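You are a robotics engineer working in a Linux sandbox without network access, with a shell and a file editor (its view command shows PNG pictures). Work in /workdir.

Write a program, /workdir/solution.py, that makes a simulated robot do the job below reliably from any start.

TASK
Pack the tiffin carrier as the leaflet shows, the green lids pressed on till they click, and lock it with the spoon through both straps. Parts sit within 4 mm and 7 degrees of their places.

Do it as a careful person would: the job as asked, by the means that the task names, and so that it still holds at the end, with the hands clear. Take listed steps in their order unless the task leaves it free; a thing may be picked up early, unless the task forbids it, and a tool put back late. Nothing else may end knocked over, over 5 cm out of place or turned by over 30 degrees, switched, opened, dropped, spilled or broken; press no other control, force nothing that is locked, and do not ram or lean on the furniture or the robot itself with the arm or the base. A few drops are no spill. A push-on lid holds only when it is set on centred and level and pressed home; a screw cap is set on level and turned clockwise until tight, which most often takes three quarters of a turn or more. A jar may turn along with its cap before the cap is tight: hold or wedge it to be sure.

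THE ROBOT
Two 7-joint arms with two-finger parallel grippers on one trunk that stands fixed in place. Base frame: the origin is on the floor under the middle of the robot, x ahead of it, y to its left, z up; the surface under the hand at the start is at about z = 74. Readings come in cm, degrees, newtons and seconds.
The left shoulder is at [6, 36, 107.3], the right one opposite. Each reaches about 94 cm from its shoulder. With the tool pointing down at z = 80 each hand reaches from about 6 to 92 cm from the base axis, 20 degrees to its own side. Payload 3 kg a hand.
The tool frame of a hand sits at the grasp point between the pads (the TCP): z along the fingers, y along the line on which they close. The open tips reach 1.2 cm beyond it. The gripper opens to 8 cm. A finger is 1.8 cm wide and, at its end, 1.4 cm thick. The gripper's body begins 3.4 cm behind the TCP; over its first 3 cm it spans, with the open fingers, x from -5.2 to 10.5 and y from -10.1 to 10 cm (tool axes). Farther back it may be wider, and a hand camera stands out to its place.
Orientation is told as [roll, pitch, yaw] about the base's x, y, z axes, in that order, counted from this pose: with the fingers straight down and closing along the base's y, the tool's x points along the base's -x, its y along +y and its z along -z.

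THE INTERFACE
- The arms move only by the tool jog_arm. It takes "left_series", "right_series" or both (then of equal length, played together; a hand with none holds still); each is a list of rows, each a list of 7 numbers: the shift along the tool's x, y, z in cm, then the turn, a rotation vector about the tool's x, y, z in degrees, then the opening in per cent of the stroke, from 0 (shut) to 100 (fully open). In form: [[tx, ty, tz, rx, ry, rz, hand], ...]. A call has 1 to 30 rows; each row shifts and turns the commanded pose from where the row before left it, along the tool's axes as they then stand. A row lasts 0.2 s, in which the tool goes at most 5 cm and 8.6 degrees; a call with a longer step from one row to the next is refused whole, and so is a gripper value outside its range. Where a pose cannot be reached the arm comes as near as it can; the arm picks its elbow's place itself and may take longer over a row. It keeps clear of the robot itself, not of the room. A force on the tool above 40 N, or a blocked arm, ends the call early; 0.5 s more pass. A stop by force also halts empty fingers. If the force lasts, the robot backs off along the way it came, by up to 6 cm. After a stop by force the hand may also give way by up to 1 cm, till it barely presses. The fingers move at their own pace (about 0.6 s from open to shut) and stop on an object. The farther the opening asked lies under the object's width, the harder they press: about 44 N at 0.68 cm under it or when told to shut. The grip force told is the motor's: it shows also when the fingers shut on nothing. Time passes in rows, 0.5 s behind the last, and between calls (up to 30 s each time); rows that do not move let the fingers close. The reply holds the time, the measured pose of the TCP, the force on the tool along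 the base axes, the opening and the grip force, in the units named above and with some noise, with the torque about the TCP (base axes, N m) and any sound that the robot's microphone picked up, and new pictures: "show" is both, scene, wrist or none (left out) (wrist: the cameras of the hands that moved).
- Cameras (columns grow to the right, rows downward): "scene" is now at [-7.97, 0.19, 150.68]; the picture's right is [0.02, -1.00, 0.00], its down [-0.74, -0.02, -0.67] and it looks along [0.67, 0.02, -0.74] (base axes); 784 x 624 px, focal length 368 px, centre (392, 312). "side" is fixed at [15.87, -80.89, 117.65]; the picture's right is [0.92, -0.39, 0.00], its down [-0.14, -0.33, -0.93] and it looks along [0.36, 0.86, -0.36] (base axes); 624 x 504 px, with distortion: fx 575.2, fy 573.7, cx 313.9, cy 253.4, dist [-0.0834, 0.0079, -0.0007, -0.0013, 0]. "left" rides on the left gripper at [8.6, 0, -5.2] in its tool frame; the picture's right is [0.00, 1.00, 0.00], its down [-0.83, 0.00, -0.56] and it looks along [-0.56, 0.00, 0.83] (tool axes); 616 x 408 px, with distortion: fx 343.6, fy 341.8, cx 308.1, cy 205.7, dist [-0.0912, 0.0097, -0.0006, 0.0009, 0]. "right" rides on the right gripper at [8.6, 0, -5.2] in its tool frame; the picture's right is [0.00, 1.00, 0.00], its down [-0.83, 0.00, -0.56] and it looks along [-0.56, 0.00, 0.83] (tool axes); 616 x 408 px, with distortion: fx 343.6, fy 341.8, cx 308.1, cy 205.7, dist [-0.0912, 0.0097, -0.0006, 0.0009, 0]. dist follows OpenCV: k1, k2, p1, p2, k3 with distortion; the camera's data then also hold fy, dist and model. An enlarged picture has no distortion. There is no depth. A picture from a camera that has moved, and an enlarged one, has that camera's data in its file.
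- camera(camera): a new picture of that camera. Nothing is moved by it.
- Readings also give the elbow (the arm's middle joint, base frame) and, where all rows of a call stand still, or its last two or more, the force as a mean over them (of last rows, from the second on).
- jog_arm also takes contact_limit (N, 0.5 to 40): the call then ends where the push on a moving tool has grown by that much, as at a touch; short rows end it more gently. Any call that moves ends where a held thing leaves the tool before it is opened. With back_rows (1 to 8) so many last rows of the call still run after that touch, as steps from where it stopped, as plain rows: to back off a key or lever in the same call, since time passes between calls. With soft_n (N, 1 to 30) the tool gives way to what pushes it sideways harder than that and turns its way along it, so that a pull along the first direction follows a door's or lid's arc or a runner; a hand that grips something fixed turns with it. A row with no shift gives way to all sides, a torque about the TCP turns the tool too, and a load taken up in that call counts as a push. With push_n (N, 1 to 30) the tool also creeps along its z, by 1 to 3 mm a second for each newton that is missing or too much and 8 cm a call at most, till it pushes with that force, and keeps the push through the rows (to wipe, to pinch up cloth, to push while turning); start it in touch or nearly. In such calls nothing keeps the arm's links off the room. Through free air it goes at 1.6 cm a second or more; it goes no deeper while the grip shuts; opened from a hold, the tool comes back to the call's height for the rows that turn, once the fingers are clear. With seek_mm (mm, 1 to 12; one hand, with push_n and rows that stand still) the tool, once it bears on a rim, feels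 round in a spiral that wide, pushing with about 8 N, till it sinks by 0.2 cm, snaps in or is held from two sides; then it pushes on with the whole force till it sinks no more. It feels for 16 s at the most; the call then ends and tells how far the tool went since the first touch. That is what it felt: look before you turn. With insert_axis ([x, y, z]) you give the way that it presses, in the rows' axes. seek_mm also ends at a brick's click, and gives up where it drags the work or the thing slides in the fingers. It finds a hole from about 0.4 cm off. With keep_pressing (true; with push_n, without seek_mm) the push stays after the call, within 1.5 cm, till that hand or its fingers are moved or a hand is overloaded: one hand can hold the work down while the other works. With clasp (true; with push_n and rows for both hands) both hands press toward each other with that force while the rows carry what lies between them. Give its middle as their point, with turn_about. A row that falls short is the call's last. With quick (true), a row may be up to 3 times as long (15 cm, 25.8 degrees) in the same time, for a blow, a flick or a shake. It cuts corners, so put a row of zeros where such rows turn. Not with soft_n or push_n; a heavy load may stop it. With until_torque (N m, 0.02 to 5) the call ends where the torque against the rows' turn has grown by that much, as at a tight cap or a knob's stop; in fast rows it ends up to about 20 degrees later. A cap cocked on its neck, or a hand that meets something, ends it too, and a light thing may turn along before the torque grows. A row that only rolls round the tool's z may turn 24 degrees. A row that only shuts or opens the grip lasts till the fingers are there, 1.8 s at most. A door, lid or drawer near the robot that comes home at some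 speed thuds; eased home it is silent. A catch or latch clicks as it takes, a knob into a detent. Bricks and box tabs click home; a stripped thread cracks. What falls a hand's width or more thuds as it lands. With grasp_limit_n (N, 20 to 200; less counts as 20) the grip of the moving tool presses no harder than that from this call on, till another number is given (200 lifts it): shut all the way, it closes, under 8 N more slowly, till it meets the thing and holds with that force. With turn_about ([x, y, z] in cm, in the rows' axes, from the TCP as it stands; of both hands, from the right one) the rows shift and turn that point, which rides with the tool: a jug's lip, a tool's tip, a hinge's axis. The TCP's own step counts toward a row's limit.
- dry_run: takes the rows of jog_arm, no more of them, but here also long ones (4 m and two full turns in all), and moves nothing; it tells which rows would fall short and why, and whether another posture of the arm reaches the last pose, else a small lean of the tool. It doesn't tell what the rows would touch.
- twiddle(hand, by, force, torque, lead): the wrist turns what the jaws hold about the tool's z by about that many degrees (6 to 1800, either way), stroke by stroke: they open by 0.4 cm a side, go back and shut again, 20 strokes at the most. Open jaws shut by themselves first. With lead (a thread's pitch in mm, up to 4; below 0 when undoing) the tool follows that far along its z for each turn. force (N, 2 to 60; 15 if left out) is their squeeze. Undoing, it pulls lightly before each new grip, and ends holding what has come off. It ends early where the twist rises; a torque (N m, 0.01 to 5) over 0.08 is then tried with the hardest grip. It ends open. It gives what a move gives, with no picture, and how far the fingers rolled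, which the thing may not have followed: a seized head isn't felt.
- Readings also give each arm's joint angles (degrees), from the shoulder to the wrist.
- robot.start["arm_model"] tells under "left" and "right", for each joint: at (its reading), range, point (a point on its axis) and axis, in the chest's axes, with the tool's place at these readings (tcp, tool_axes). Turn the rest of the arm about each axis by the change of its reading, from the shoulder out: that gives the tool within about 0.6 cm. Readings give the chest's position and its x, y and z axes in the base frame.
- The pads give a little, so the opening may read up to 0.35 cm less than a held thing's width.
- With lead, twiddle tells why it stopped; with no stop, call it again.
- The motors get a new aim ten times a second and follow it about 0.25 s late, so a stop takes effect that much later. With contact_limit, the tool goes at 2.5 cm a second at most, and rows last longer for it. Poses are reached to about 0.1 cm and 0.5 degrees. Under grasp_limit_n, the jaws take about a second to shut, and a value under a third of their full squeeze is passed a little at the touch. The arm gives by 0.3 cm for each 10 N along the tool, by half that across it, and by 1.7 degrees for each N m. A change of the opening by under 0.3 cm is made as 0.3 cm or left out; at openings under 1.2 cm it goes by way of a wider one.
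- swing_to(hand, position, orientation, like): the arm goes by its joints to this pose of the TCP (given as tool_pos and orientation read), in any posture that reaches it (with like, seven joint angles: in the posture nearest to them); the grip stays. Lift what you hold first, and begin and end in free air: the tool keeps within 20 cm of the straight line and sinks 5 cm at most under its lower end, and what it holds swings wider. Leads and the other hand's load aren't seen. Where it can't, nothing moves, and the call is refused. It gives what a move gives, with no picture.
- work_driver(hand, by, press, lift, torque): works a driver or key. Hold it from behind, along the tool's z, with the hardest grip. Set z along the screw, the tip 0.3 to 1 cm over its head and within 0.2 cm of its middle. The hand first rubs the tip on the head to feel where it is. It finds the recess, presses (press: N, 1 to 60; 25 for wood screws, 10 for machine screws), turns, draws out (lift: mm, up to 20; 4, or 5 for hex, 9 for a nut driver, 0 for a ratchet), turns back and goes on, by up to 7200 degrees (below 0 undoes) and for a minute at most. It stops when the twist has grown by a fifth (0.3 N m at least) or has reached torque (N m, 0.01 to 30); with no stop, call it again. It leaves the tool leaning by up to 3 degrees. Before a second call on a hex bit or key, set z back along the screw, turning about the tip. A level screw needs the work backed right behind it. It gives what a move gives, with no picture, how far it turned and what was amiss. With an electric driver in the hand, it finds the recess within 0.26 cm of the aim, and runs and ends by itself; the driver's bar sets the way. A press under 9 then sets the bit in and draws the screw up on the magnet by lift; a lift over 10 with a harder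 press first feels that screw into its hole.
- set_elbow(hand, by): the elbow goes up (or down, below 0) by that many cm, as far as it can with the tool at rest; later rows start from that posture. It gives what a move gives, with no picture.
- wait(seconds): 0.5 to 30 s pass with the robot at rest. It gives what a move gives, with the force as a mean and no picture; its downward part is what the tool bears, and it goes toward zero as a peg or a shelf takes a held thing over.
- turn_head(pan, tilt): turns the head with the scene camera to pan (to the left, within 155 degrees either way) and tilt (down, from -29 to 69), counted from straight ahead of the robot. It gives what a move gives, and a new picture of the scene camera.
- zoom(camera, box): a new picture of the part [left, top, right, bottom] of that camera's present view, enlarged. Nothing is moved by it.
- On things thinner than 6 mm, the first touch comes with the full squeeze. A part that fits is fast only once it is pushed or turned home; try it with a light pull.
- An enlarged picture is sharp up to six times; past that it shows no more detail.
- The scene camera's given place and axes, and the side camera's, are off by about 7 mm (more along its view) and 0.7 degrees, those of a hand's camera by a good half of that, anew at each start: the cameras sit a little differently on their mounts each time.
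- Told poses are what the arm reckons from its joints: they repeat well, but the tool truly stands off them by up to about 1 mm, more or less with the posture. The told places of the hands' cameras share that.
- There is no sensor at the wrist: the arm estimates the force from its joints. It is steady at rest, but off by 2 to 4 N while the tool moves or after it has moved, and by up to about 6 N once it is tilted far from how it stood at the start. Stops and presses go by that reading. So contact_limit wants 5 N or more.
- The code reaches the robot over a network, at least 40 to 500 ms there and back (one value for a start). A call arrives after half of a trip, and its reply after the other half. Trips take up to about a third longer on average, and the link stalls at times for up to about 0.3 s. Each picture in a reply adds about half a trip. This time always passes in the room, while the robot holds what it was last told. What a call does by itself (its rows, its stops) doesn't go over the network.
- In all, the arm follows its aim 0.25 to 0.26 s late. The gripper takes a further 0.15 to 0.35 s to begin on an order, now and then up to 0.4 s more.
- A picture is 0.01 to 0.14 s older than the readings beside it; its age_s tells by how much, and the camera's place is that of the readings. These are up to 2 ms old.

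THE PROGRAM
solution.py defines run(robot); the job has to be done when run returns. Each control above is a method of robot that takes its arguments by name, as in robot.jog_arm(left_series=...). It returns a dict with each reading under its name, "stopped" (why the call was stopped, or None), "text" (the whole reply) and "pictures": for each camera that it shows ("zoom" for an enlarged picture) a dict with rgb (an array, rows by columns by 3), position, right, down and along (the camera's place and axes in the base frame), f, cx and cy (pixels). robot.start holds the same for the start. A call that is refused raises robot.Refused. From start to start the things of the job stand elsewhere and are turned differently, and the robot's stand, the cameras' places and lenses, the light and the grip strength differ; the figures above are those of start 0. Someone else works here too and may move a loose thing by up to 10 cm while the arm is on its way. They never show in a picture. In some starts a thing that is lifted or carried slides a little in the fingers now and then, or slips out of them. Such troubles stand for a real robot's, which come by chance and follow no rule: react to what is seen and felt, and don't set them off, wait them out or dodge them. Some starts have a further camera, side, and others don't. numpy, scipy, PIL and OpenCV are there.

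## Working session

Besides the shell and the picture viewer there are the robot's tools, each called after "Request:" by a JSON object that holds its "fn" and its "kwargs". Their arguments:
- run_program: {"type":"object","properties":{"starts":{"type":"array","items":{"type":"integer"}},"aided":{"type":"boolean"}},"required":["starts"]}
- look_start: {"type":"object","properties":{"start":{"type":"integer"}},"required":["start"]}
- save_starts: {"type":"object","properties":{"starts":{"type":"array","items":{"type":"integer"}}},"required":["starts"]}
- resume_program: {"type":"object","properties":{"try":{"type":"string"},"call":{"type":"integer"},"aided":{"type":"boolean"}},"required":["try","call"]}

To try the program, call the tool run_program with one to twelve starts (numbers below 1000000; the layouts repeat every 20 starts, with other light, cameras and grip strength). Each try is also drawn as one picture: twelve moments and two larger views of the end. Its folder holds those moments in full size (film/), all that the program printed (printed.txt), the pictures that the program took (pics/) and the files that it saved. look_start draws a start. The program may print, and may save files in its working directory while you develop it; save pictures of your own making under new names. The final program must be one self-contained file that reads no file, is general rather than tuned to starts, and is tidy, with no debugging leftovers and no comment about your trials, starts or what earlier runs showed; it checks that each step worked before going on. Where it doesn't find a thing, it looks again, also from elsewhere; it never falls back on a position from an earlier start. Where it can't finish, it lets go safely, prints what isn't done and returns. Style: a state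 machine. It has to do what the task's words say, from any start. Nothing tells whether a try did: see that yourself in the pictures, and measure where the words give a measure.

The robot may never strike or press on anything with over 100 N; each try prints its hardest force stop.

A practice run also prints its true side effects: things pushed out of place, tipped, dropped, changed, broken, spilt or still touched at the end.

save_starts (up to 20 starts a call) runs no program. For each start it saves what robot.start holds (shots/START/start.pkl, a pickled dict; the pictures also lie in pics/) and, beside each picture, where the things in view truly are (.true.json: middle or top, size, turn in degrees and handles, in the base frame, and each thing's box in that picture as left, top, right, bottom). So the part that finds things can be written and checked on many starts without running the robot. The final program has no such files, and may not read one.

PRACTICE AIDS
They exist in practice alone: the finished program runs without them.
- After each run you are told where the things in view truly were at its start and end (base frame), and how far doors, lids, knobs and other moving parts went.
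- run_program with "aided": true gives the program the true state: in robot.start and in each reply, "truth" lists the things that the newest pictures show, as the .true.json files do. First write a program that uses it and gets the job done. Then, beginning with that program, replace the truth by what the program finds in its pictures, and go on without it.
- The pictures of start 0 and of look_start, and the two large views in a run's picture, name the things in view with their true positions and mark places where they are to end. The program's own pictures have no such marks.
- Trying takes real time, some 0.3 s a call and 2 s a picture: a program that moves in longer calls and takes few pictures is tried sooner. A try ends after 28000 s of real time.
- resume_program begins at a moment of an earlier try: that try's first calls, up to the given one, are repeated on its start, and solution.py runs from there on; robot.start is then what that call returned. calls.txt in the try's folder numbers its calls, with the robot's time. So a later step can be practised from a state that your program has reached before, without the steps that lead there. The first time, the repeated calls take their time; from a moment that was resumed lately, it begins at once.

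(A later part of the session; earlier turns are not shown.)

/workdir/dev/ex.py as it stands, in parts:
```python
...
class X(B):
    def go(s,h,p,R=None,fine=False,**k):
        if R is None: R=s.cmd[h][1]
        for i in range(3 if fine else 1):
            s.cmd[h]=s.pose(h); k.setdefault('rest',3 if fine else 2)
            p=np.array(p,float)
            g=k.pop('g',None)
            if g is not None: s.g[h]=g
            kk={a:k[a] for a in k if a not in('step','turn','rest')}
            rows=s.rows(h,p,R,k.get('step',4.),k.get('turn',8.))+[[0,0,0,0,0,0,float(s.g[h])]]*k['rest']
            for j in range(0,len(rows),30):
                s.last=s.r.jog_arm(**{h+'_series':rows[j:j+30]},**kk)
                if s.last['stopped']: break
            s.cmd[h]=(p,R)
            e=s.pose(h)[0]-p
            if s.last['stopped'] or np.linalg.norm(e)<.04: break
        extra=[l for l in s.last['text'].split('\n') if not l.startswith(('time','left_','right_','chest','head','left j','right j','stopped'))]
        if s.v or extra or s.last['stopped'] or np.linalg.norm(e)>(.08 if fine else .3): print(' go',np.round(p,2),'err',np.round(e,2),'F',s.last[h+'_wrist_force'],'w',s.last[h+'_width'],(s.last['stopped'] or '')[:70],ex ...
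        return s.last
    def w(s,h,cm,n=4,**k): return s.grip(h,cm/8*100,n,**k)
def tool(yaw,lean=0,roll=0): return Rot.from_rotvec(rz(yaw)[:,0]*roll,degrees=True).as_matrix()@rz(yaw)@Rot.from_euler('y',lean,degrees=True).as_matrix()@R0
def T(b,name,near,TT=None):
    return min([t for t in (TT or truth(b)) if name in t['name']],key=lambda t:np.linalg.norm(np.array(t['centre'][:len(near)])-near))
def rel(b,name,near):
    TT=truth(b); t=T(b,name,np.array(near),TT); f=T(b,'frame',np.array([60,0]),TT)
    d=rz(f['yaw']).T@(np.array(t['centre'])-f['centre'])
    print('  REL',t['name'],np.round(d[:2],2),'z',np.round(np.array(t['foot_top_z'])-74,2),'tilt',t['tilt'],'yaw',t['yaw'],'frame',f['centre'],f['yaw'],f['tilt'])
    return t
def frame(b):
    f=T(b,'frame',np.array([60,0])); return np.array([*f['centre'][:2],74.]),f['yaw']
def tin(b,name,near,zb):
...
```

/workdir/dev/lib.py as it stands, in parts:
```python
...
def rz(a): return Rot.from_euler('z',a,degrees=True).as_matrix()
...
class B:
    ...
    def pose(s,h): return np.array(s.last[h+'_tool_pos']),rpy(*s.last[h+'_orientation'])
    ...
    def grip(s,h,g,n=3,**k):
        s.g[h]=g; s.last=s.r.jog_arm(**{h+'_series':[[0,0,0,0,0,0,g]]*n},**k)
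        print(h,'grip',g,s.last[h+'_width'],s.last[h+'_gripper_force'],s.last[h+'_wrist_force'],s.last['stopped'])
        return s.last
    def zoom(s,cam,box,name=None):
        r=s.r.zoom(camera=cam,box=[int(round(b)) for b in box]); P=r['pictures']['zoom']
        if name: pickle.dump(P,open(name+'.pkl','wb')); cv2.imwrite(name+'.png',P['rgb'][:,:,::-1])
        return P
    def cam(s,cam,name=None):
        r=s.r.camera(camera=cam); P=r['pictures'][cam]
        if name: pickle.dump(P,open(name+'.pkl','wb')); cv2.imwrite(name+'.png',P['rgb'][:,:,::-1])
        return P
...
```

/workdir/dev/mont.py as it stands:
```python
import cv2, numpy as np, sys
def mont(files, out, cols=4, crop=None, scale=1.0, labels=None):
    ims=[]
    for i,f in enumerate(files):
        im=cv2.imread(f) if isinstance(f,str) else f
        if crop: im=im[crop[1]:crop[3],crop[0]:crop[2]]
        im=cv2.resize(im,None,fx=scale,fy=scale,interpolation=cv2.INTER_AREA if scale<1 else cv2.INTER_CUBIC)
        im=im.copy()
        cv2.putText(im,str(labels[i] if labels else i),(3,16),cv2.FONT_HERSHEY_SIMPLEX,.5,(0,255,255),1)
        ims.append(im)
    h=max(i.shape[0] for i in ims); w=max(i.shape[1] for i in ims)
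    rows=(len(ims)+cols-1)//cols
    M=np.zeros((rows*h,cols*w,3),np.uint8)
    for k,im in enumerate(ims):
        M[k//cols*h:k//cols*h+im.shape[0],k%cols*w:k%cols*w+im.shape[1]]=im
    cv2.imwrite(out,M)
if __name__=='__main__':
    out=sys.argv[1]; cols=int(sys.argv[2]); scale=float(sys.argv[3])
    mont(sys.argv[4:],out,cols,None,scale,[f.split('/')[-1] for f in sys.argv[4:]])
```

Request:
{"fn": "run_program", "kwargs": {"starts": [0], "aided": true}}

```text
start 0: the program ran to its end; ended at 219 s after 98 calls; force stops 0; side effects: none; picture: runs/007_start0/film.png
truly, at the start (base frame, cm): tiffin carrier frame middle [61.7, 0.0, 83.3], turned 105.0 degrees; rice tin middle [46.0, 21.1, 77.0], turned -93.0 degrees; small inner plate middle [64.0, -34.5, 75.2], turned -90.0 degrees; empty tiffin tin middle [46.8, 37.5, 77.0], turned -93.0 degrees; empty tiffin tin middle [63.9, 20.8, 77.0], turned -77.0 degrees; tiffin lid middle [62.9, 39.1, 75.6], turned -175.0 degrees; tiffin handle middle [65.8, -18.9, 77.3], turned -90.0 degrees; long locking spoon middle [43.3, -25.8, 75.7], turned -90.0 degrees; chutney pot middle [50.3, -14.7, 75.7], turned -90.0 degrees; small white idli middle [51.8, -29.7, 75.5], turned -90.0 degrees; chutney pot middle [50.3, -22.2, 75.7], turned -90.0 degrees; small white idli middle [51.8, -37.2, 75.5], turned -90.0 degrees; green pot lid middle [58.1, -14.7, 74.9], turned -90.0 degrees; green pot lid middle [73.5, -23.9, 74.5], turned -95.0 degrees; lunch tray middle [54.8, -25.7, 74.9], turned -90.0 degrees; tin tray middle [54.2, 28.9, 74.7], turned -93.0 degrees
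truly, at the end (base frame, cm): tiffin carrier frame middle [61.7, 0.0, 83.3], turned 105.0 degrees; rice tin middle [61.7, 0.0, 77.0], turned -75.0 degrees; small inner plate middle [61.7, 0.1, 78.0], turned 0.0 degrees; empty tiffin tin middle [61.8, 0.1, 81.6], turned -75.0 degrees; empty tiffin tin middle [63.9, 20.8, 77.0], turned -77.0 degrees; tiffin lid middle [62.9, 39.1, 75.6], turned -175.0 degrees; tiffin handle middle [65.8, -18.9, 77.3], turned -90.0 degrees; long locking spoon middle [43.3, -25.8, 75.7], turned -90.0 degrees; chutney pot middle [62.5, -2.3, 80.9], turned 31.0 degrees; small white idli middle [51.8, -29.7, 75.5], turned -90.0 degrees; chutney pot middle [61.2, 2.5, 80.9], turned -1.0 degrees; small white idli middle [51.8, -37.2, 75.5], turned -90.0 degrees; green pot lid middle [58.1, -14.7, 74.9], turned -90.0 degrees; green pot lid middle [73.5, -23.9, 74.5], turned -95.0 degrees; lunch tray middle [54.8, -25.7, 74.9], turned -90.0 degrees; tin tray middle [54.2, 28.9, 74.7], turned -93.0 degrees
 go [40.68 21.38 83.3 ] err [-0.07  0.05  0.01] F [-0.1, 0.8, -0.4] w 2.38  
left grip 0 0.34 43.6 [0.4, 1.5, 0.5] None
 go [56.55 -1.38 79.1 ] err [-0.02 -0.    0.17] F [0.8, -0.7, -2.3] w 0.34 stopped in row 7 (left hand): the force on the tool changed by as much 
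left grip 20 1.56 0.0 [0.5, 0.2, -0.2] None
  REL rice tin [0. 0.] z [0.4 5.6] tilt 0 yaw -75.0 frame [61.7, 0.0, 83.3] 105.0 0
right grip 0 1.67 44.1 [-0.6, 0.3, 0.6] None
 go [61.93 -0.23 78.29] err [0.05 0.05 0.52] F [-1.0, -1.2, 1.5] w 1.67 stopped in row 10 (right hand): the force on the tool changed by as mu 
right grip 30.0 2.45 0.0 [-1.0, -1.1, 1.1] None
  REL small inner plate [ 0.1  -0.03] z [3.2 4.8] tilt 0 yaw 0.0 frame [61.7, 0.0, 83.3] 105.0 0
left grip 0 0.34 43.5 [-0.3, 0.0, 0.3] None
left grip 20 1.63 0.1 [-0.1, 0.2, 0.4] None
  REL empty tiffin tin [-0.03 -0.1 ] z [ 5.  10.2] tilt 0 yaw -75.0 frame [61.7, 0.0, 83.3] 105.0 0
CALLMARK
right grip 45.0 3.91 21.3 [1.1, -0.3, 1.5] None
  REL chutney pot [-11.15  14.79] z [22.4 25.1] tilt 0 yaw -90.0 frame [61.7, 0.0, 83.3] 105.0 0
[8.8, 31.3, 30.5, 92.2, -26.0, 68.9, -73.3]
 go [62.24 -1.66 82.53] err [0.14 0.05 0.27] F [0.8, -3.1, 5.5] w 3.91  
  REL chutney pot [-2.33 -0.2 ] z [5.6 8.6] tilt 5 yaw 31.0 frame [61.7, 0.0, 83.3] 105.0 0
right grip 54.37499999999999 4.28 0.2 [1.4, -1.7, 2.0] None
  REL chutney pot [-2.43 -0.18] z [5.6 8.2] tilt 0 yaw 31.0 frame [61.7, 0.0, 83.3] 105.0 0
  REL chutney pot [-2.43 -0.18] z [5.6 8.2] tilt 0 yaw 31.0 frame [61.7, 0.0, 83.3] 105.0 0
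right grip 45.0 3.91 17.2 [-0.1, -2.9, 0.4] None
  REL chutney pot [-18.4   16.73] z [22.4 25.1] tilt 0 yaw -90.0 frame [61.7, 0.0, 83.3] 105.0 0
[23.2, 26.4, 10.0, 97.2, 8.1, 56.3, 118.8]
  REL chutney pot [ 2.54 -0.16] z [5.6 8.6] tilt 5 yaw -1.0 frame [61.7, 0.0, 83.3] 105.0 0
right grip 54.37499999999999 4.32 0.0 [0.6, 0.2, 1.6] None
  REL chutney pot [ 2.54 -0.16] z [5.6 8.2] tilt 0 yaw -1.0 frame [61.7, 0.0, 83.3] 105.0 0
  REL chutney pot [ 2.54 -0.16] z [5.6 8.2] tilt 0 yaw -1.0 frame [61.7, 0.0, 83.3] 105.0 0
```

```bash
cd /workdir/runs/007_start0; cut -c1-200 printed.txt; tail -1 calls.txt
```

```text
 go [40.68 21.38 83.3 ] err [-0.07  0.05  0.01] F [-0.1, 0.8, -0.4] w 2.38  
left grip 0 0.34 43.6 [0.4, 1.5, 0.5] None
 go [56.55 -1.38 79.1 ] err [-0.02 -0.    0.17] F [0.8, -0.7, -2.3] w 0.34 stopped in row 7 (left hand): the force on the tool changed by as much 
left grip 20 1.56 0.0 [0.5, 0.2, -0.2] None
  REL rice tin [0. 0.] z [0.4 5.6] tilt 0 yaw -75.0 frame [61.7, 0.0, 83.3] 105.0 0
right grip 0 1.67 44.1 [-0.6, 0.3, 0.6] None
 go [61.93 -0.23 78.29] err [0.05 0.05 0.52] F [-1.0, -1.2, 1.5] w 1.67 stopped in row 10 (right hand): the force on the tool changed by as mu 
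right grip 30.0 2.45 0.0 [-1.0, -1.1, 1.1] None
  REL small inner plate [ 0.1  -0.03] z [3.2 4.8] tilt 0 yaw 0.0 frame [61.7, 0.0, 83.3] 105.0 0
left grip 0 0.34 43.5 [-0.3, 0.0, 0.3] None
left grip 20 1.63 0.1 [-0.1, 0.2, 0.4] None
  REL empty tiffin tin [-0.03 -0.1 ] z [ 5.  10.2] tilt 0 yaw -75.0 frame [61.7, 0.0, 83.3] 105.0 0
CALLMARK
right grip 45.0 3.91 21.3 [1.1, -0.3, 1.5] None
  REL chutney pot [-11.15  14.79] z [22.4 25.1] tilt 0 yaw -90.0 frame [61.7, 0.0, 83.3] 105.0 0
[8.8, 31.3, 30.5, 92.2, -26.0, 68.9, -73.3]
 go [62.24 -1.66 82.53] err [0.14 0.05 0.27] F [0.8, -3.1, 5.5] w 3.91  
  REL chutney pot [-2.33 -0.2 ] z [5.6 8.6] tilt 5 yaw 31.0 frame [61.7, 0.0, 83.3] 105.0 0
right grip 54.37499999999999 4.28 0.2 [1.4, -1.7, 2.0] None
  REL chutney pot [-2.43 -0.18] z [5.6 8.2] tilt 0 yaw 31.0 frame [61.7, 0.0, 83.3] 105.0 0
  REL chutney pot [-2.43 -0.18] z [5.6 8.2] tilt 0 yaw 31.0 frame [61.7, 0.0, 83.3] 105.0 0
right grip 45.0 3.91 17.2 [-0.1, -2.9, 0.4] None
  REL chutney pot [-18.4   16.73] z [22.4 25.1] tilt 0 yaw -90.0 frame [61.7, 0.0, 83.3] 105.0 0
[23.2, 26.4, 10.0, 97.2, 8.1, 56.3, 118.8]
  REL chutney pot [ 2.54 -0.16] z [5.6 8.6] tilt 5 yaw -1.0 frame [61.7, 0.0, 83.3] 105.0 0
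right grip 54.37499999999999 4.32 0.0 [0.6, 0.2, 1.6] None
  REL chutney pot [ 2.54 -0.16] z [5.6 8.2] tilt 0 yaw -1.0 frame [61.7, 0.0, 83.3] 105.0 0
  REL chutney pot [ 2.54 -0.16] z [5.6 8.2] tilt 0 yaw -1.0 frame [61.7, 0.0, 83.3] 105.0 0
98 218.7 s jog_arm
```

```bash
cd /workdir/runs/007_start0; python3 ../../dev/mont.py ../../view/a.png 3 1 ../006_start0/t1_over.png ../006_start0/t3_over.png plate_over.png pot_over-1.png pot_down-1.png pot_held1.png
cd /workdir; sed -i 's/5.25+dz/5.6+dz/g; s/7.85+dz/8.2+dz/g; s/for dz,roll in ((0,8).*/for dz,roll in ((0,4),(0,7),(.3,7),(.6,7),(1.0,0),(1.2,0)):/; s/for dz,roll in ((-.2,5).*/for dz,roll in ((-.2,4),(-.2,8),(0.1,0),(0.1,4),(.1,8),(.3,0),(.5,0)):/; /camfar/d' dev/search2.py
export OMP_NUM_THREADS=1 OPENBLAS_NUM_THREADS=1; timeout 560 python3 dev/search2.py pot > /tmp/p.txt & timeout 560 python3 dev/search2.py lid > /tmp/l.txt; wait; cat /tmp/p.txt /tmp/l.txt
```

```text
pot camnear bot 5.6 [195.28, 10.98, 0.59, 0.59, 3.99] clear 0.27 contact 0.61 {'rear': 0.32, 'stalk': 0.3, 'bulge': 0.74, 'tip': 0.27, 'up': 0.32}
pot camnear bot 5.6 [195.43, 9.58, 0.65, 0.57, 5.86] clear 0.33 contact 0.61 {'rear': 0.36, 'stalk': 0.58, 'tip': 0.33, 'up': 0.34}
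pot camnear bot 5.9 [195.17, 5.83, 0.61, 0.58, 6.53] clear 0.36 contact 0.61 {'stalk': 0.74, 'tip': 0.36, 'up': 0.37}
pot camnear bot 6.2 [168.11, 5.11, 0.63, 0.57, -6.44] clear 0.41 contact 0.61 {'stalk': 0.54, 'tip': 0.41, 'up': 0.41}
pot camnear bot 6.6 [179.84, 19.01, 0.02, 0.61, -0.0] clear 0.19 contact 0.61 {'rear': 0.29, 'stalk': 0.19, 'l7': 0.19, 'bulge': 0.34, 'tip': 0.19, 'up': 0.61}
pot camnear bot 6.8 [179.99, 18.04, 0.16, 0.6, 0.0] clear 0.28 contact 0.61 {'rear': 0.28, 'stalk': 0.28, 'l7': 0.31, 'bulge': 0.46, 'tip': 0.28, 'up': 0.75}
lid camnear bot 8.0 [189.77, 13.91, 0.64, 0.64, 3.89] clear 0.12 contact 0.53 {'rear': 0.14, 'stalk': 0.12, 'l7': 0.57, 'bulge': 0.57, 'tip': 0.12, 'up': 0.64}
lid camnear bot 8.0 [186.14, 2.29, 0.65, 0.64, 7.85] clear 0.3 contact 0.51 {'stalk': 0.34, 'tip': 0.3, 'up': 0.3}
lid camnear bot 8.3 [180.04, 17.17, 0.41, 0.67, 0.0] clear 0.21 contact 0.51 {'rear': 0.21, 'stalk': 0.21, 'l7': 0.27, 'bulge': 0.43, 'tip': 0.21, 'up': 0.68}
lid camnear bot 8.3 [178.64, 15.69, 0.52, 0.66, -3.43] clear 0.22 contact 0.51 {'rear': 0.22, 'stalk': 0.22, 'l7': 0.49, 'bulge': 0.62, 'tip': 0.26, 'up': 0.56}
lid camnear bot 8.3 [182.6, 8.74, 0.65, 0.64, 7.6] clear 0.34 contact 0.51 {'stalk': 0.34, 'tip': 0.34, 'up': 0.41}
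lid camnear bot 8.5 [180.0, 15.55, 0.55, 0.65, 0.0] clear 0.25 contact 0.53 {'rear': 0.27, 'stalk': 0.26, 'l7': 0.57, 'bulge': 0.65, 'tip': 0.25}
lid camnear bot 8.7 [180.01, 13.24, 0.65, 0.66, 0.0] clear 0.34 contact 0.51 {'rear': 0.41, 'stalk': 0.34, 'tip': 0.34}
```

View /workdir/view/a.png

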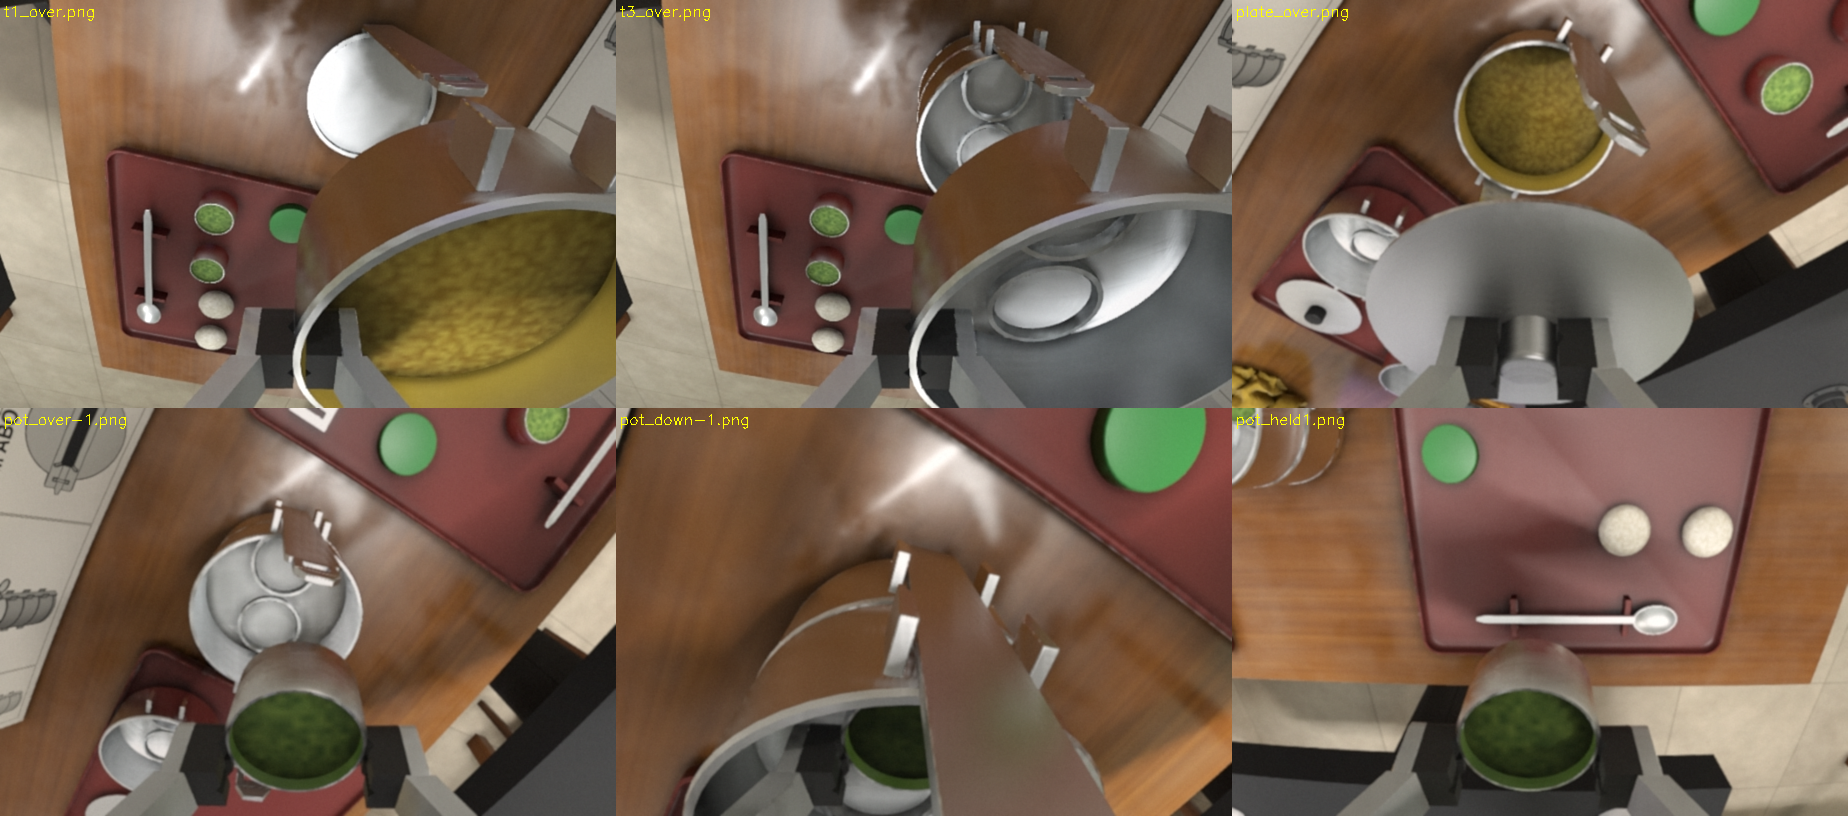

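```bash
cd /workdir; cat > solution.py <<'E'
import sys
sys.path.insert(0,'/workdir/dev')
from ex import *
h='right'
def run(robot):
    b=X(robot)
    for near,side,off in (([58.1,-14.7],-1,0),([73.5,-23.9],1,.15)):
        t=T(b,'green',np.array(near)); c=np.array(t['centre']); c[2]=t['foot_top_z'][1]
        R=tool(0,15); g=np.array([.55,0,.63])
        b.go(h,[c[0],c[1]-8,100],R,g=72)
        if side<0: R=tool(90,15); b.go(h,[c[0]-4,c[1]-6,100],R); R=tool(180,15); b.go(h,[c[0],c[1]-6,100],R)
        else: R=tool(-20,15)
        if side<0: R=tool(10,15); b.go(h,[c[0],c[1]-6,100],tool(90,15)); b.go(h,[c[0],c[1]-6,100],R)
        b.go(h,c-R@g+[0,0,6],R); b.go(h,c-R@g,R,fine=True); b.w(h,4.3)
        b.go(h,c-R@g+[0,0,22],R); b.cam(h,f'lid_held{side}'); rel(b,'green',c+[0,0,21])
        F,fy=frame(b); u=rz(fy)[:,0]*side
        pot=np.array(T(b,'chutney',F+2.5*u)['centre']); pot[2]=74+8.2
        R=tool(fy if side<0 else fy+180,15)
        p=pot+[0,0,.3+1.1]-R@g+off*rz(fy)[:,1]
        b.go(h,p+[0,0,14],R,fine=True); b.cam(h,f'lid_over{side}'); print(b.last['right_joint angles'])
        b.go(h,p+[0,0,3],R,step=1.,contact_limit=8)
        b.go(h,p,R,step=.2,contact_limit=6); rel(b,'green',p-[0,0,1])
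        b.w(h,5.0); rel(b,'green',p-[0,0,1]);rel(b,'chutney',p-[0,0,2])
        b.go(h,p+[0,0,14],R,step=1.); b.cam(h,f'lid_set{side}')
        R=tool((fy if side<0 else fy+180)+(30 if side<0 else 30),12)
        q=pot-R@[-.8,0,1.2]
        b.go(h,q+[0,0,14],R,g=0,fine=True)
        b.go(h,q+[0,0,1.6],R,step=1.,contact_limit=8)
        for k in range(6):
            r=b.go(h,b.pose(h)[0]-[0,0,2.5],R,step=.15,contact_limit=[6,12,18,24,30,35][k])
            print('tip z',b.pose(h)[0][2]-q[2]); rel(b,'green',p-[0,0,1])
            if 'click' in r['text']: print(r['text'][-300:], {k:v for k,v in r.items() if 'sound' in k}); break
        b.go(h,q+[0,0,14],R,step=1.)
        b.go(h,[52,-22,100],tool(60))
E
```

```text
(no output)
```

Request:
{"fn": "resume_program", "kwargs": {"try": "007_start0", "call": 98, "aided": true}}

```text
start 0: the program ran to its end; ended at 400 s after 82 calls; force stops 1, the hardest at 40 N; side effects: none; picture: runs/008_start0/film.png
truly, at the start (base frame, cm): tiffin carrier frame middle [61.7, 0.0, 83.3], turned 105.0 degrees; rice tin middle [46.0, 21.1, 77.0], turned -93.0 degrees; small inner plate middle [64.0, -34.5, 75.2], turned -90.0 degrees; empty tiffin tin middle [46.8, 37.5, 77.0], turned -93.0 degrees; empty tiffin tin middle [63.9, 20.8, 77.0], turned -77.0 degrees; tiffin lid middle [62.9, 39.1, 75.6], turned -175.0 degrees; tiffin handle middle [65.8, -18.9, 77.3], turned -90.0 degrees; long locking spoon middle [43.3, -25.8, 75.7], turned -90.0 degrees; chutney pot middle [50.3, -14.7, 75.7], turned -90.0 degrees; small white idli middle [51.8, -29.7, 75.5], turned -90.0 degrees; chutney pot middle [50.3, -22.2, 75.7], turned -90.0 degrees; small white idli middle [51.8, -37.2, 75.5], turned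 -90.0 degrees; green pot lid middle [58.1, -14.7, 74.9], turned -90.0 degrees; green pot lid middle [73.5, -23.9, 74.5], turned -95.0 degrees; lunch tray middle [54.8, -25.7, 74.9], turned -90.0 degrees; tin tray middle [54.2, 28.9, 74.7], turned -93.0 degrees
truly, at the end (base frame, cm): tiffin carrier frame middle [61.7, 0.1, 83.3], turned 105.0 degrees; rice tin middle [61.8, 0.2, 77.0], turned -75.0 degrees; small inner plate middle [61.7, 0.3, 78.0], turned 0.0 degrees; empty tiffin tin middle [61.8, 0.3, 81.6], turned -75.0 degrees; empty tiffin tin middle [63.9, 20.8, 77.0], turned -77.0 degrees; tiffin lid middle [62.9, 39.1, 75.6], turned -175.0 degrees; tiffin handle middle [65.8, -18.9, 77.3], turned -90.0 degrees; long locking spoon middle [43.3, -25.8, 75.7], turned -90.0 degrees; chutney pot middle [62.3, -2.1, 80.9], turned 31.0 degrees; small white idli middle [51.8, -29.7, 75.5], turned -90.0 degrees; chutney pot middle [61.2, 2.8, 80.9], turned 0.0 degrees; small white idli middle [51.8, -37.2, 75.5], turned -90.0 degrees; green pot lid middle [58.1, -14.7, 74.9], turned -90.0 degrees; green pot lid middle [61.2, 2.8, 82.3], turned -151.0 degrees; lunch tray middle [54.8, -25.7, 74.9], turned -90.0 degrees; tin tray middle [54.2, 28.9, 74.7], turned -93.0 degrees
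 REL chutney pot [ 2.74 -0.22] z [5.6 8.2] tilt 0 yaw 0.0 frame [61.7, 0.1, 83.3] 105.0 0
 go [61.23  2.09 98.07] err [ 0.06  0.07 -0.04] F [0.1, 0.0, -0.3] w 5.03  ['stops so far: 1, the hardest at 40 N']
 go [60.82  3.18 97.54] err [ 0.01 -0.01 -0.02] F [0.0, -1.8, 0.8] w 0.0  ['stops so far: 1, the hardest at 40 N']
 go [60.82  3.18 85.14] err [-0.02  0.05  0.04] F [-1.6, 0.3, 2.1] w 0.0  ['stops so far: 1, the hardest at 40 N']
 go [60.8   3.23 82.68] err [0.09 0.   1.6 ] F [-0.9, -0.6, 1.5] w 0.0 stopped in row 11 (right hand): the force on the tool changed by as mu ['heard: snap', 'stops so far: 1, the hardest at 40 N']
tip z 0.7398935264652238
  REL green pot lid [ 2.74 -0.22] z [7.8 8.9] tilt 0 yaw -151.0 frame [61.7, 0.1, 83.3] 105.0 0
 go [60.89  3.23 81.78] err [0.  0.  2.5] F [-0.6, -0.7, 2.2] w 0.0 stopped in row 7 (right hand): the force on the tool changed by as muc ['stops so far: 1, the hardest at 40 N']
tip z 0.7398935264652238
  REL green pot lid [ 2.74 -0.22] z [7.7 8.9] tilt 0 yaw -151.0 frame [61.7, 0.1, 83.3] 105.0 0
 go [60.89  3.23 81.78] err [0.01 0.01 2.49] F [-0.7, -0.9, 3.9] w 0.0 stopped in row 9 (right hand): the force on the tool changed by as muc ['stops so far: 1, the hardest at 40 N']
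tip z 0.7298935264652187
  REL green pot lid [ 2.74 -0.22] z [7.7 8.9] tilt 0 yaw -151.0 frame [61.7, 0.1, 83.3] 105.0 0
 go [60.9   3.24 81.77] err [0.03 0.02 2.5 ] F [-0.5, -0.2, 3.6] w 0.0 stopped in row 11 (right hand): the force on the tool changed by as mu ['stops so far: 1, the hardest at 40 N']
tip z 0.7298935264652187
  REL green pot lid [ 2.74 -0.22] z [7.7 8.9] tilt 0 yaw -151.0 frame [61.7, 0.1, 83.3] 105.0 0
 go [60.93  3.26 81.77] err [0.02 0.01 2.5 ] F [-0.6, -0.9, 5.0] w 0.0 stopped in row 13 (right hand): the force on the tool changed by as mu ['stops so far: 1, the hardest at 40 N']
tip z 0.7298935264652187
  REL green pot lid [ 2.74 -0.22] z [7.7 8.9] tilt 0 yaw -151.0 frame [61.7, 0.1, 83.3] 105.0 0
 go [60.95  3.27 81.77] err [0.13 0.02 2.51] F [-1.9, -0.7, 6.0] w 0.0 stopped in row 15 (right hand): the force on the tool changed by as mu ['stops so far: 1, the hardest at 40 N']
tip z 0.7398935264652238
  REL green pot lid [ 2.74 -0.22] z [7.7 8.9] tilt 0 yaw -151.0 frame [61.7, 0.1, 83.3] 105.0 0
 go [60.82  3.18 97.54] err [ 0.04 -0.01 -0.11] F [0.1, 0.5, -0.2] w 0.0  ['stops so far: 1, the hardest at 40 N']
 go [ 52. -22. 100.] err [ 0.   -0.01 -0.1 ] F [-0.1, -0.4, 0.5] w 0.0  ['stops so far: 1, the hardest at 40 N']
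```

```bash
cd /workdir/runs/008_start0; head -32 printed.txt | sed 's/stops so far[^]]*//' | cut -c1-210; python3 ../../dev/mont.py ../../view/a.png 3 1 lid_held1.png lid_over1.png lid_set1.png
```

```text
 go [ 58.78 -14.58  75.97] err [ 0.01 -0.01  4.85] F [-2.0, -0.5, 2.0] w 5.71 stopped in row 2 (right hand): the force on the tool passed its limit  [']
right grip 53.75 4.32 0.0 [-2.0, -0.5, 1.7] None
 go [ 58.78 -14.58  97.97] err [-0.03  0.03  0.  ] F [0.7, -0.3, 2.0] w 4.32  [']
  REL green pot lid [-13.36   7.31] z [0.4 1.5] tilt 0 yaw -90.0 frame [61.7, 0.1, 83.3] 105.0 0
 go [62.22 -1.43 98.07] err [0.05 0.02 0.03] F [-1.8, -1.0, 1.5] w 4.32  [']
[21.4, 28.2, 16.4, 93.1, -23.8, 67.0, -57.5]
 go [62.22 -1.43 87.07] err [-0.06 -0.04 -0.02] F [-1.1, -2.3, 2.5] w 4.32  [']
 go [62.22 -1.43 84.07] err [-0.02 -0.05 -0.03] F [-1.1, -2.0, 1.7] w 4.32  [']
  REL green pot lid [-13.36   7.31] z [0.4 1.5] tilt 0 yaw -90.0 frame [61.7, 0.1, 83.3] 105.0 0
right grip 62.5 5.0 0.0 [-0.9, -1.9, 1.9] None
  REL green pot lid [-13.36   7.31] z [0.4 1.5] tilt 0 yaw -90.0 frame [61.7, 0.1, 83.3] 105.0 0
  REL chutney pot [-2.31 -0.11] z [5.6 8.2] tilt 0 yaw 31.0 frame [61.7, 0.1, 83.3] 105.0 0
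 go [62.22 -1.43 98.07] err [-0.04  0.03  0.01] F [-0.9, -2.2, -1.5] w 5.0  [']
 go [62.78 -2.48 97.54] err [ 0.05 -0.04 -0.02] F [-0.7, -0.4, 0.4] w 0.0  [']
 go [62.78 -2.48 85.14] err [-0.09  0.07  0.06] F [-1.2, -0.5, 2.0] w 0.0  [']
 go [62.69 -2.41 82.7 ] err [0.11 0.05 0.93] F [-1.3, -1.8, 2.2] w 0.0 stopped in row 14 (right hand): the force on the tool changed by as mu [']
tip z 0.08989352646521809
  REL green pot lid [-13.36   7.31] z [0.4 1.5] tilt 0 yaw -90.0 frame [61.7, 0.1, 83.3] 105.0 0
 go [62.8  -2.36 81.13] err [ 0.02 -0.01  2.51] F [-0.6, -1.9, 0.6] w 0.0 stopped in row 6 (right hand): the force on the tool changed by as muc [']
tip z 0.0998935264652232
  REL green pot lid [-13.36   7.31] z [0.4 1.5] tilt 0 yaw -90.0 frame [61.7, 0.1, 83.3] 105.0 0
 go [62.82 -2.37 81.14] err [-0.01  0.03  2.49] F [-0.6, -1.6, 1.3] w 0.0 stopped in row 8 (right hand): the force on the tool changed by as muc [']
tip z 0.08989352646521809
  REL green pot lid [-13.36   7.31] z [0.4 1.5] tilt 0 yaw -90.0 frame [61.7, 0.1, 83.3] 105.0 0
 go [62.81 -2.34 81.13] err [-0.01  0.    2.5 ] F [0.5, -1.3, 2.9] w 0.0 stopped in row 10 (right hand): the force on the tool changed by as mu [']
tip z 0.08989352646521809
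  REL green pot lid [-13.36   7.31] z [0.4 1.5] tilt 0 yaw -90.0 frame [61.7, 0.1, 83.3] 105.0 0
 go [62.8  -2.34 81.13] err [ 0.01 -0.02  2.5 ] F [0.5, -0.8, 4.2] w 0.0 stopped in row 12 (right hand): the force on the tool changed by as mu [']
tip z 0.08989352646521809
  REL green pot lid [-13.36   7.31] z [0.4 1.5] tilt 0 yaw -90.0 frame [61.7, 0.1, 83.3] 105.0 0
 go [62.81 -2.36 81.13] err [0.09 0.01 2.52] F [-1.1, -2.0, 6.4] w 0.0 stopped in row 14 (right hand): the force on the tool changed by as mu [']
tip z 0.10989352646522832
```

View /workdir/view/a.png

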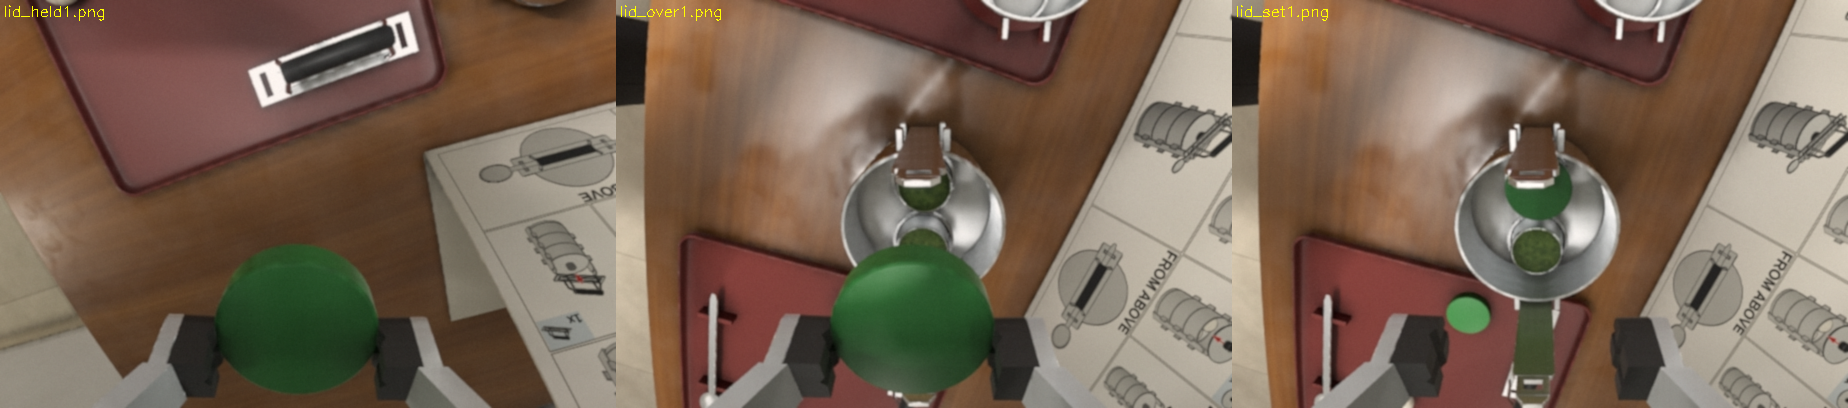

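```bash
cd /workdir/runs/008_start0; sed -n 33,52p printed.txt | sed 's/stops so far[^]]*//' | cut -c1-170; cat calls.txt | tail -2
```

```text
  REL green pot lid [-13.36   7.31] z [0.4 1.5] tilt 0 yaw -90.0 frame [61.7, 0.1, 83.3] 105.0 0
 go [62.78 -2.48 97.54] err [-0.02  0.01 -0.07] F [0.5, -1.1, 0.3] w 0.0  [']
 go [ 52. -22. 100.] err [0.   0.   0.01] F [-1.1, 0.3, 2.1] w 0.0  [']
 go [ 73.5 -31.9 100. ] err [ 0.04 -0.06  0.05] F [-0.5, -0.3, 0.1] w 5.78  [']
 go [ 74.15 -24.14  81.57] err [ 0.02  0.02 -0.03] F [-0.4, -0.6, 1.8] w 5.78  [']
 go [ 74.15 -24.14  75.57] err [-0.   -0.    0.01] F [0.1, -0.7, 0.6] w 5.78  [']
right grip 53.75 4.56 17.3 [0.1, -0.7, 0.6] None
 go [ 74.15 -24.14  97.57] err [-0.05 -0.04  0.06] F [-0.1, -0.7, 0.3] w 4.56  [']
  REL green pot lid [-26.21  -5.09] z [22.  23.1] tilt 0 yaw -95.0 frame [61.7, 0.1, 83.3] 105.0 0
 go [61.23  2.09 98.07] err [-0.06  0.02  0.05] F [1.0, -0.3, 2.0] w 4.56  [']
[28.5, 24.2, 3.7, 100.2, 16.0, 52.4, 97.3]
 go [61.23  2.09 87.07] err [ 0.05 -0.02  0.01] F [-0.7, -0.2, 1.5] w 4.56  [']
 go [61.23  2.09 84.07] err [ 0.04 -0.   -0.01] F [0.3, -0.4, 2.7] w 4.56  [']
  REL green pot lid [ 2.76 -0.12] z [8.5 9.6] tilt 0 yaw -150.0 frame [61.7, 0.1, 83.3] 105.0 0
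right grip 62.5 5.03 0.0 [0.3, -0.4, 2.8] None
  REL green pot lid [ 2.74 -0.22] z [7.8 8.9] tilt 0 yaw -151.0 frame [61.7, 0.1, 83.3] 105.0 0
  REL chutney pot [ 2.74 -0.22] z [5.6 8.2] tilt 0 yaw 0.0 frame [61.7, 0.1, 83.3] 105.0 0
 go [61.23  2.09 98.07] err [ 0.06  0.07 -0.04] F [0.1, 0.0, -0.3] w 5.03  [']
 go [60.82  3.18 97.54] err [ 0.01 -0.01 -0.02] F [0.0, -1.8, 0.8] w 0.0  [']
 go [60.82  3.18 85.14] err [-0.02  0.05  0.04] F [-1.6, 0.3, 2.1] w 0.0  [']
179 395.2 s jog_arm
180 399.4 s jog_arm
```

```bash
cd /workdir; sed -i "s/'right j','stopped'))/'right j','stopped','stops'))/" dev/ex.py; cat > solution.py <<'E'
import sys
sys.path.insert(0,'/workdir/dev')
from ex import *
h='right'
def run(robot):
    b=X(robot)
    side=-1
    for off in (.25,):
        t=T(b,'green',np.array([58.1,-14.7])); c=np.array(t['centre']); c[2]=t['foot_top_z'][1]
        R=tool(105,15); g=np.array([.55,0,.63])
        b.go(h,[c[0],c[1]-8,100],tool(80,15),g=72)
        R=tool(70,15)
        b.go(h,c-R@g+[0,0,8],R); b.go(h,c-R@g,R,fine=True,contact_limit=8); b.w(h,4.3)
        b.go(h,c-R@g+[0,0,22],R)
        F,fy=frame(b); u=rz(fy)[:,0]*side
        pot=np.array(T(b,'chutney',F+2.5*u)['centre']); pot[2]=74+8.2
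        R=tool(fy,15)
        p=pot+[0,0,.3+1.1]-R@g+off*rz(fy)[:,1]
        b.go(h,p+[0,0,14],R,fine=True)
        b.go(h,p+[0,0,3],R,step=1.,contact_limit=8)
        b.go(h,p,R,step=.2,contact_limit=6); rel(b,'green',p-[0,0,1])
        b.w(h,5.0); rel(b,'green',p-[0,0,1]);rel(b,'chutney',p-[0,0,2])
        b.go(h,p+[0,0,14],R,step=1.); b.cam(h,f'lid_set{side}')
        R=tool(fy+30,12)
        q=pot+[0,0,.7]-R@[-.8,0,1.2]
        b.go(h,q+[0,0,14],R,g=0,fine=True)
        b.go(h,q+[0,0,1.],R,step=1.,contact_limit=8)
        for k in range(3):
            r=b.go(h,b.pose(h)[0]-[0,0,2.5],R,step=.15,contact_limit=[5,12,24][k])
            print('tip z',b.pose(h)[0][2]-q[2]); rel(b,'green',p-[0,0,1])
            if 'snap' in r['text']: print({k:v for k,v in r.items() if 'sound' in k or 'heard' in k}); break
        b.go(h,q+[0,0,14],R,step=1.)
        b.go(h,[50,-30,102],tool(60))
    tin(b,'empty',[64,21],9.6)
    for near,side,dz in (([51.8,-29.7],-1,.9),([51.8,-37.2],1,1.3)):
        t=T(b,'idli',np.array(near)); c=np.array(t['centre'])
        R=tool(0,17); g=np.array([.4,0,.75])
        b.go(h,[c[0],c[1],95],R,g=72)
        b.go(h,c-R@g+[0,0,6],R); b.zoom(h,[158,100,458,300],f'idli_pre{side}'); b.go(h,c-R@g,R,fine=True,contact_limit=8)
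        for w in ([4.6,5.0,4.5,5.0,4.4] if side<0 else [4.35]):
            b.w(h,w)
        b.go(h,c-R@g+[0,0,22],R); b.cam(h,f'idli_held{side}'); t=rel(b,'idli',c+[0,0,21]); print(t, b.last['right_gripper_force'])
        F,fy=frame(b); u=rz(fy)[:,0]*side
        R=tool(fy if side<0 else fy-180,17)
        p=F+2.55*u+[0,0,10.2+1.1+dz]-R@g
        b.go(h,p+[0,0,11],R,fine=True)
        b.go(h,p+[0,0,3],R,step=1.,contact_limit=8)
        b.go(h,p,R,step=.2,contact_limit=6); rel(b,'idli',p-[0,0,1])
        b.w(h,4.75); rel(b,'idli',p-[0,0,1])
        b.go(h,p+[0,0,12],R,step=1.); b.cam(h,f'idli_set{side}'); rel(b,'idli',p-[0,0,1])
        b.go(h,[50,-30,102],tool(30))
    L='left'
    t=T(b,'tiffin lid',np.array([63,39])); c=np.array(t['centre']); c[2]=76.9-.6
    R=tool(-90)
    b.go(L,c+[0,0,8],R,g=45); b.go(L,c,R,fine=True); b.grip(L,0); b.go(L,c+[0,0,22],R)
    F,fy=frame(b); R=tool(fy-180+90-90)
    b.go(L,F+[0,0,22],R,fine=True); b.cam(L,'top_over')
    b.go(L,F+[0,0,17],R,step=1.,contact_limit=8)
    b.go(L,F+[0,0,15.6],R,step=.15,contact_limit=6); b.w(L,3); b.go(L,F+[0,0,26],R); rel(b,'tiffin lid',F+[0,0,15])
    b.go(L,[50,35,105],tool(-60))
    t=T(b,'handle',np.array([65,-19])); c=np.array(t['centre']); c[2]=79.45+.3
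    R=tool(90)
    b.go(h,[c[0],c[1]-6,100],R,g=45)
    b.go(h,c+[0,0,6],R); b.cam(h,'handle_pre'); b.go(h,c,R,fine=True,contact_limit=8); b.grip(h,0); b.go(h,c+[0,-4,22],R); rel(b,'handle',c+[0,0,20])
    F,fy=frame(b); R=tool(fy)
    b.go(h,F+[0,0,18.7+1+5.35],R,fine=True); b.cam(h,'handle_over'); rel(b,'handle',c+[0,0,20])
    b.go(h,F+[0,0,16.5+5.35],R,step=.15,contact_limit=6); b.w(h,3); b.go(h,F+[0,0,30],R); rel(b,'handle',F+[0,0,20]); b.cam(h,'handle_set')
    b.go(h,[50,-30,104],tool(90))
E
```

```text
(no output)
```

Request:
{"fn": "resume_program", "kwargs": {"try": "008_start0", "call": 180, "aided": true}}

```text
start 0: the program ran to its end; ended at 677 s after 133 calls; force stops 2, the hardest at 40 N; side effects: none; picture: runs/009_start0/film.png
truly, at the start (base frame, cm): tiffin carrier frame middle [61.7, 0.0, 83.3], turned 105.0 degrees; rice tin middle [46.0, 21.1, 77.0], turned -93.0 degrees; small inner plate middle [64.0, -34.5, 75.2], turned -90.0 degrees; empty tiffin tin middle [46.8, 37.5, 77.0], turned -93.0 degrees; empty tiffin tin middle [63.9, 20.8, 77.0], turned -77.0 degrees; tiffin lid middle [62.9, 39.1, 75.6], turned -175.0 degrees; tiffin handle middle [65.8, -18.9, 77.3], turned -90.0 degrees; long locking spoon middle [43.3, -25.8, 75.7], turned -90.0 degrees; chutney pot middle [50.3, -14.7, 75.7], turned -90.0 degrees; small white idli middle [51.8, -29.7, 75.5], turned -90.0 degrees; chutney pot middle [50.3, -22.2, 75.7], turned -90.0 degrees; small white idli middle [51.8, -37.2, 75.5], turned -90.0 degrees; green pot lid middle [58.1, -14.7, 74.9], turned -90.0 degrees; green pot lid middle [73.5, -23.9, 74.5], turned -95.0 degrees; lunch tray middle [54.8, -25.7, 74.9], turned -90.0 degrees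; tin tray middle [54.2, 28.9, 74.7], turned -93.0 degrees
truly, at the end (base frame, cm): tiffin carrier frame middle [61.7, 0.1, 83.3], turned 105.0 degrees; rice tin middle [61.7, 0.2, 77.0], turned -74.0 degrees; empty tiffin tin middle [61.7, 0.2, 81.6], turned -75.0 degrees; empty tiffin tin middle [61.7, 0.1, 86.2], turned -75.0 degrees; tiffin lid middle [61.7, 0.1, 89.4], turned -160.0 degrees; tiffin handle middle [61.7, 0.1, 93.7], turned -75.0 degrees; long locking spoon middle [43.3, -25.8, 75.7], turned -90.0 degrees; small white idli middle [62.2, -2.2, 85.3], turned 15.0 degrees; chutney pot middle [61.2, 2.7, 80.9], turned 0.0 degrees; small white idli middle [51.7, -37.1, 75.5], turned -89.0 degrees; green pot lid middle [58.1, -14.7, 74.9], turned -90.0 degrees; green pot lid middle [61.2, 2.8, 82.3], turned -150.0 degrees; lunch tray middle [54.8, -25.7, 74.9], turned -90.0 degrees; tin tray middle [54.2, 28.9, 74.7], turned -93.0 degrees
0000001 4.42 2.1 [0.9, 0.1, 2.0] stopped in row 4 (right hand): the held thing left the tool; the commanded pose is now the measured one
  REL small white idli [-26.13  17.25] z [22.4 24.6] tilt 0 yaw -90.0 frame [61.7, 0.1, 83.3] 105.0 0
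{'name': 'small white idli', 'centre': [51.8, -29.6, 97.5], 'size': [4.5, 4.4, 2.2], 'yaw': -90.0, 'tilt': 0, 'foot_top_z': [96.4, 98.6]} 1.6
  REL small white idli [-2.38  0.02] z [11.  13.3] tilt 0 yaw 15.0 frame [61.7, 0.1, 83.3] 105.0 0
right grip 59.375 4.73 0.1 [-0.1, -0.9, 2.2] None
  REL small white idli [-2.35  0.11] z [10.2 12.4] tilt 0 yaw 15.0 frame [61.7, 0.1, 83.3] 105.0 0
  REL small white idli [-2.35  0.11] z [10.2 12.4] tilt 0 yaw 15.0 frame [61.7, 0.1, 83.3] 105.0 0
 go [ 52.4 -37.2  76.1] err [0.01 0.07 0.73] F [-0.9, 1.2, 2.9] w 5.71 stopped in row 2 (right hand): the force on the tool changed by as muc 
right grip 54.37499999999999 4.22 4.0 [-0.8, -0.5, 3.8] None
  REL small white idli [-33.34  19.29] z [0.4 2.6] tilt 0 yaw -89.0 frame [61.7, 0.1, 83.3] 105.0 0
{'name': 'small white idli', 'centre': [51.7, -37.1, 75.5], 'size': [4.5, 4.4, 2.2], 'yaw': -89.0, 'tilt': 0, 'foot_top_z': [74.4, 76.6]} 0.1
  REL small white idli [-2.35  0.11] z [10.2 12.4] tilt 0 yaw 15.0 frame [61.7, 0.1, 83.3] 105.0 0
right grip 59.375 4.73 0.0 [-0.1, 0.7, 3.2] None
  REL small white idli [-2.35  0.11] z [10.2 12.4] tilt 0 yaw 15.0 frame [61.7, 0.1, 83.3] 105.0 0
  REL small white idli [-2.35  0.11] z [10.2 12.4] tilt 0 yaw 15.0 frame [61.7, 0.1, 83.3] 105.0 0
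 go [62.9 39.1 76.3] err [ 0.09 -0.04  0.18] F [0.4, 1.2, 2.0] w 3.64 stopped in row 5 (left hand): the force on the tool passed its limit a 
left grip 0 2.28 44.2 [0.0, 1.2, 1.5] None
 go [61.7  0.1 89.6] err [0.02 0.   0.67] F [0.1, 0.6, 0.7] w 2.28 stopped in row 9 (left hand): the force on the tool changed by as much 
left grip 37.5 2.96 0.0 [0.4, 0.2, 0.4] None
  REL tiffin lid [0. 0.] z [14.2 16.7] tilt 0 yaw -160.0 frame [61.7, 0.1, 83.3] 105.0 0
right grip 0 1.46 44.2 [-0.5, -0.1, 2.1] None
  REL tiffin handle [-23.23   2.19] z [22.4 28.3] tilt 1 yaw -90.0 frame [61.7, 0.1, 83.3] 105.0 0
  REL tiffin handle [0. 0.] z [19.7 25.6] tilt 1 yaw -75.0 frame [61.7, 0.1, 83.3] 105.0 0
 go [61.7   0.1  95.85] err [ 0.04 -0.04  0.26] F [-1.1, -0.6, 2.8] w 1.46 stopped in row 22 (right hand): the force on the tool changed by as mu 
right grip 37.5 2.96 0.0 [-1.3, -0.6, 2.9] None
  REL tiffin handle [0. 0.] z [16.8 22.6] tilt 0 yaw -75.0 frame [61.7, 0.1, 83.3] 105.0 0
```

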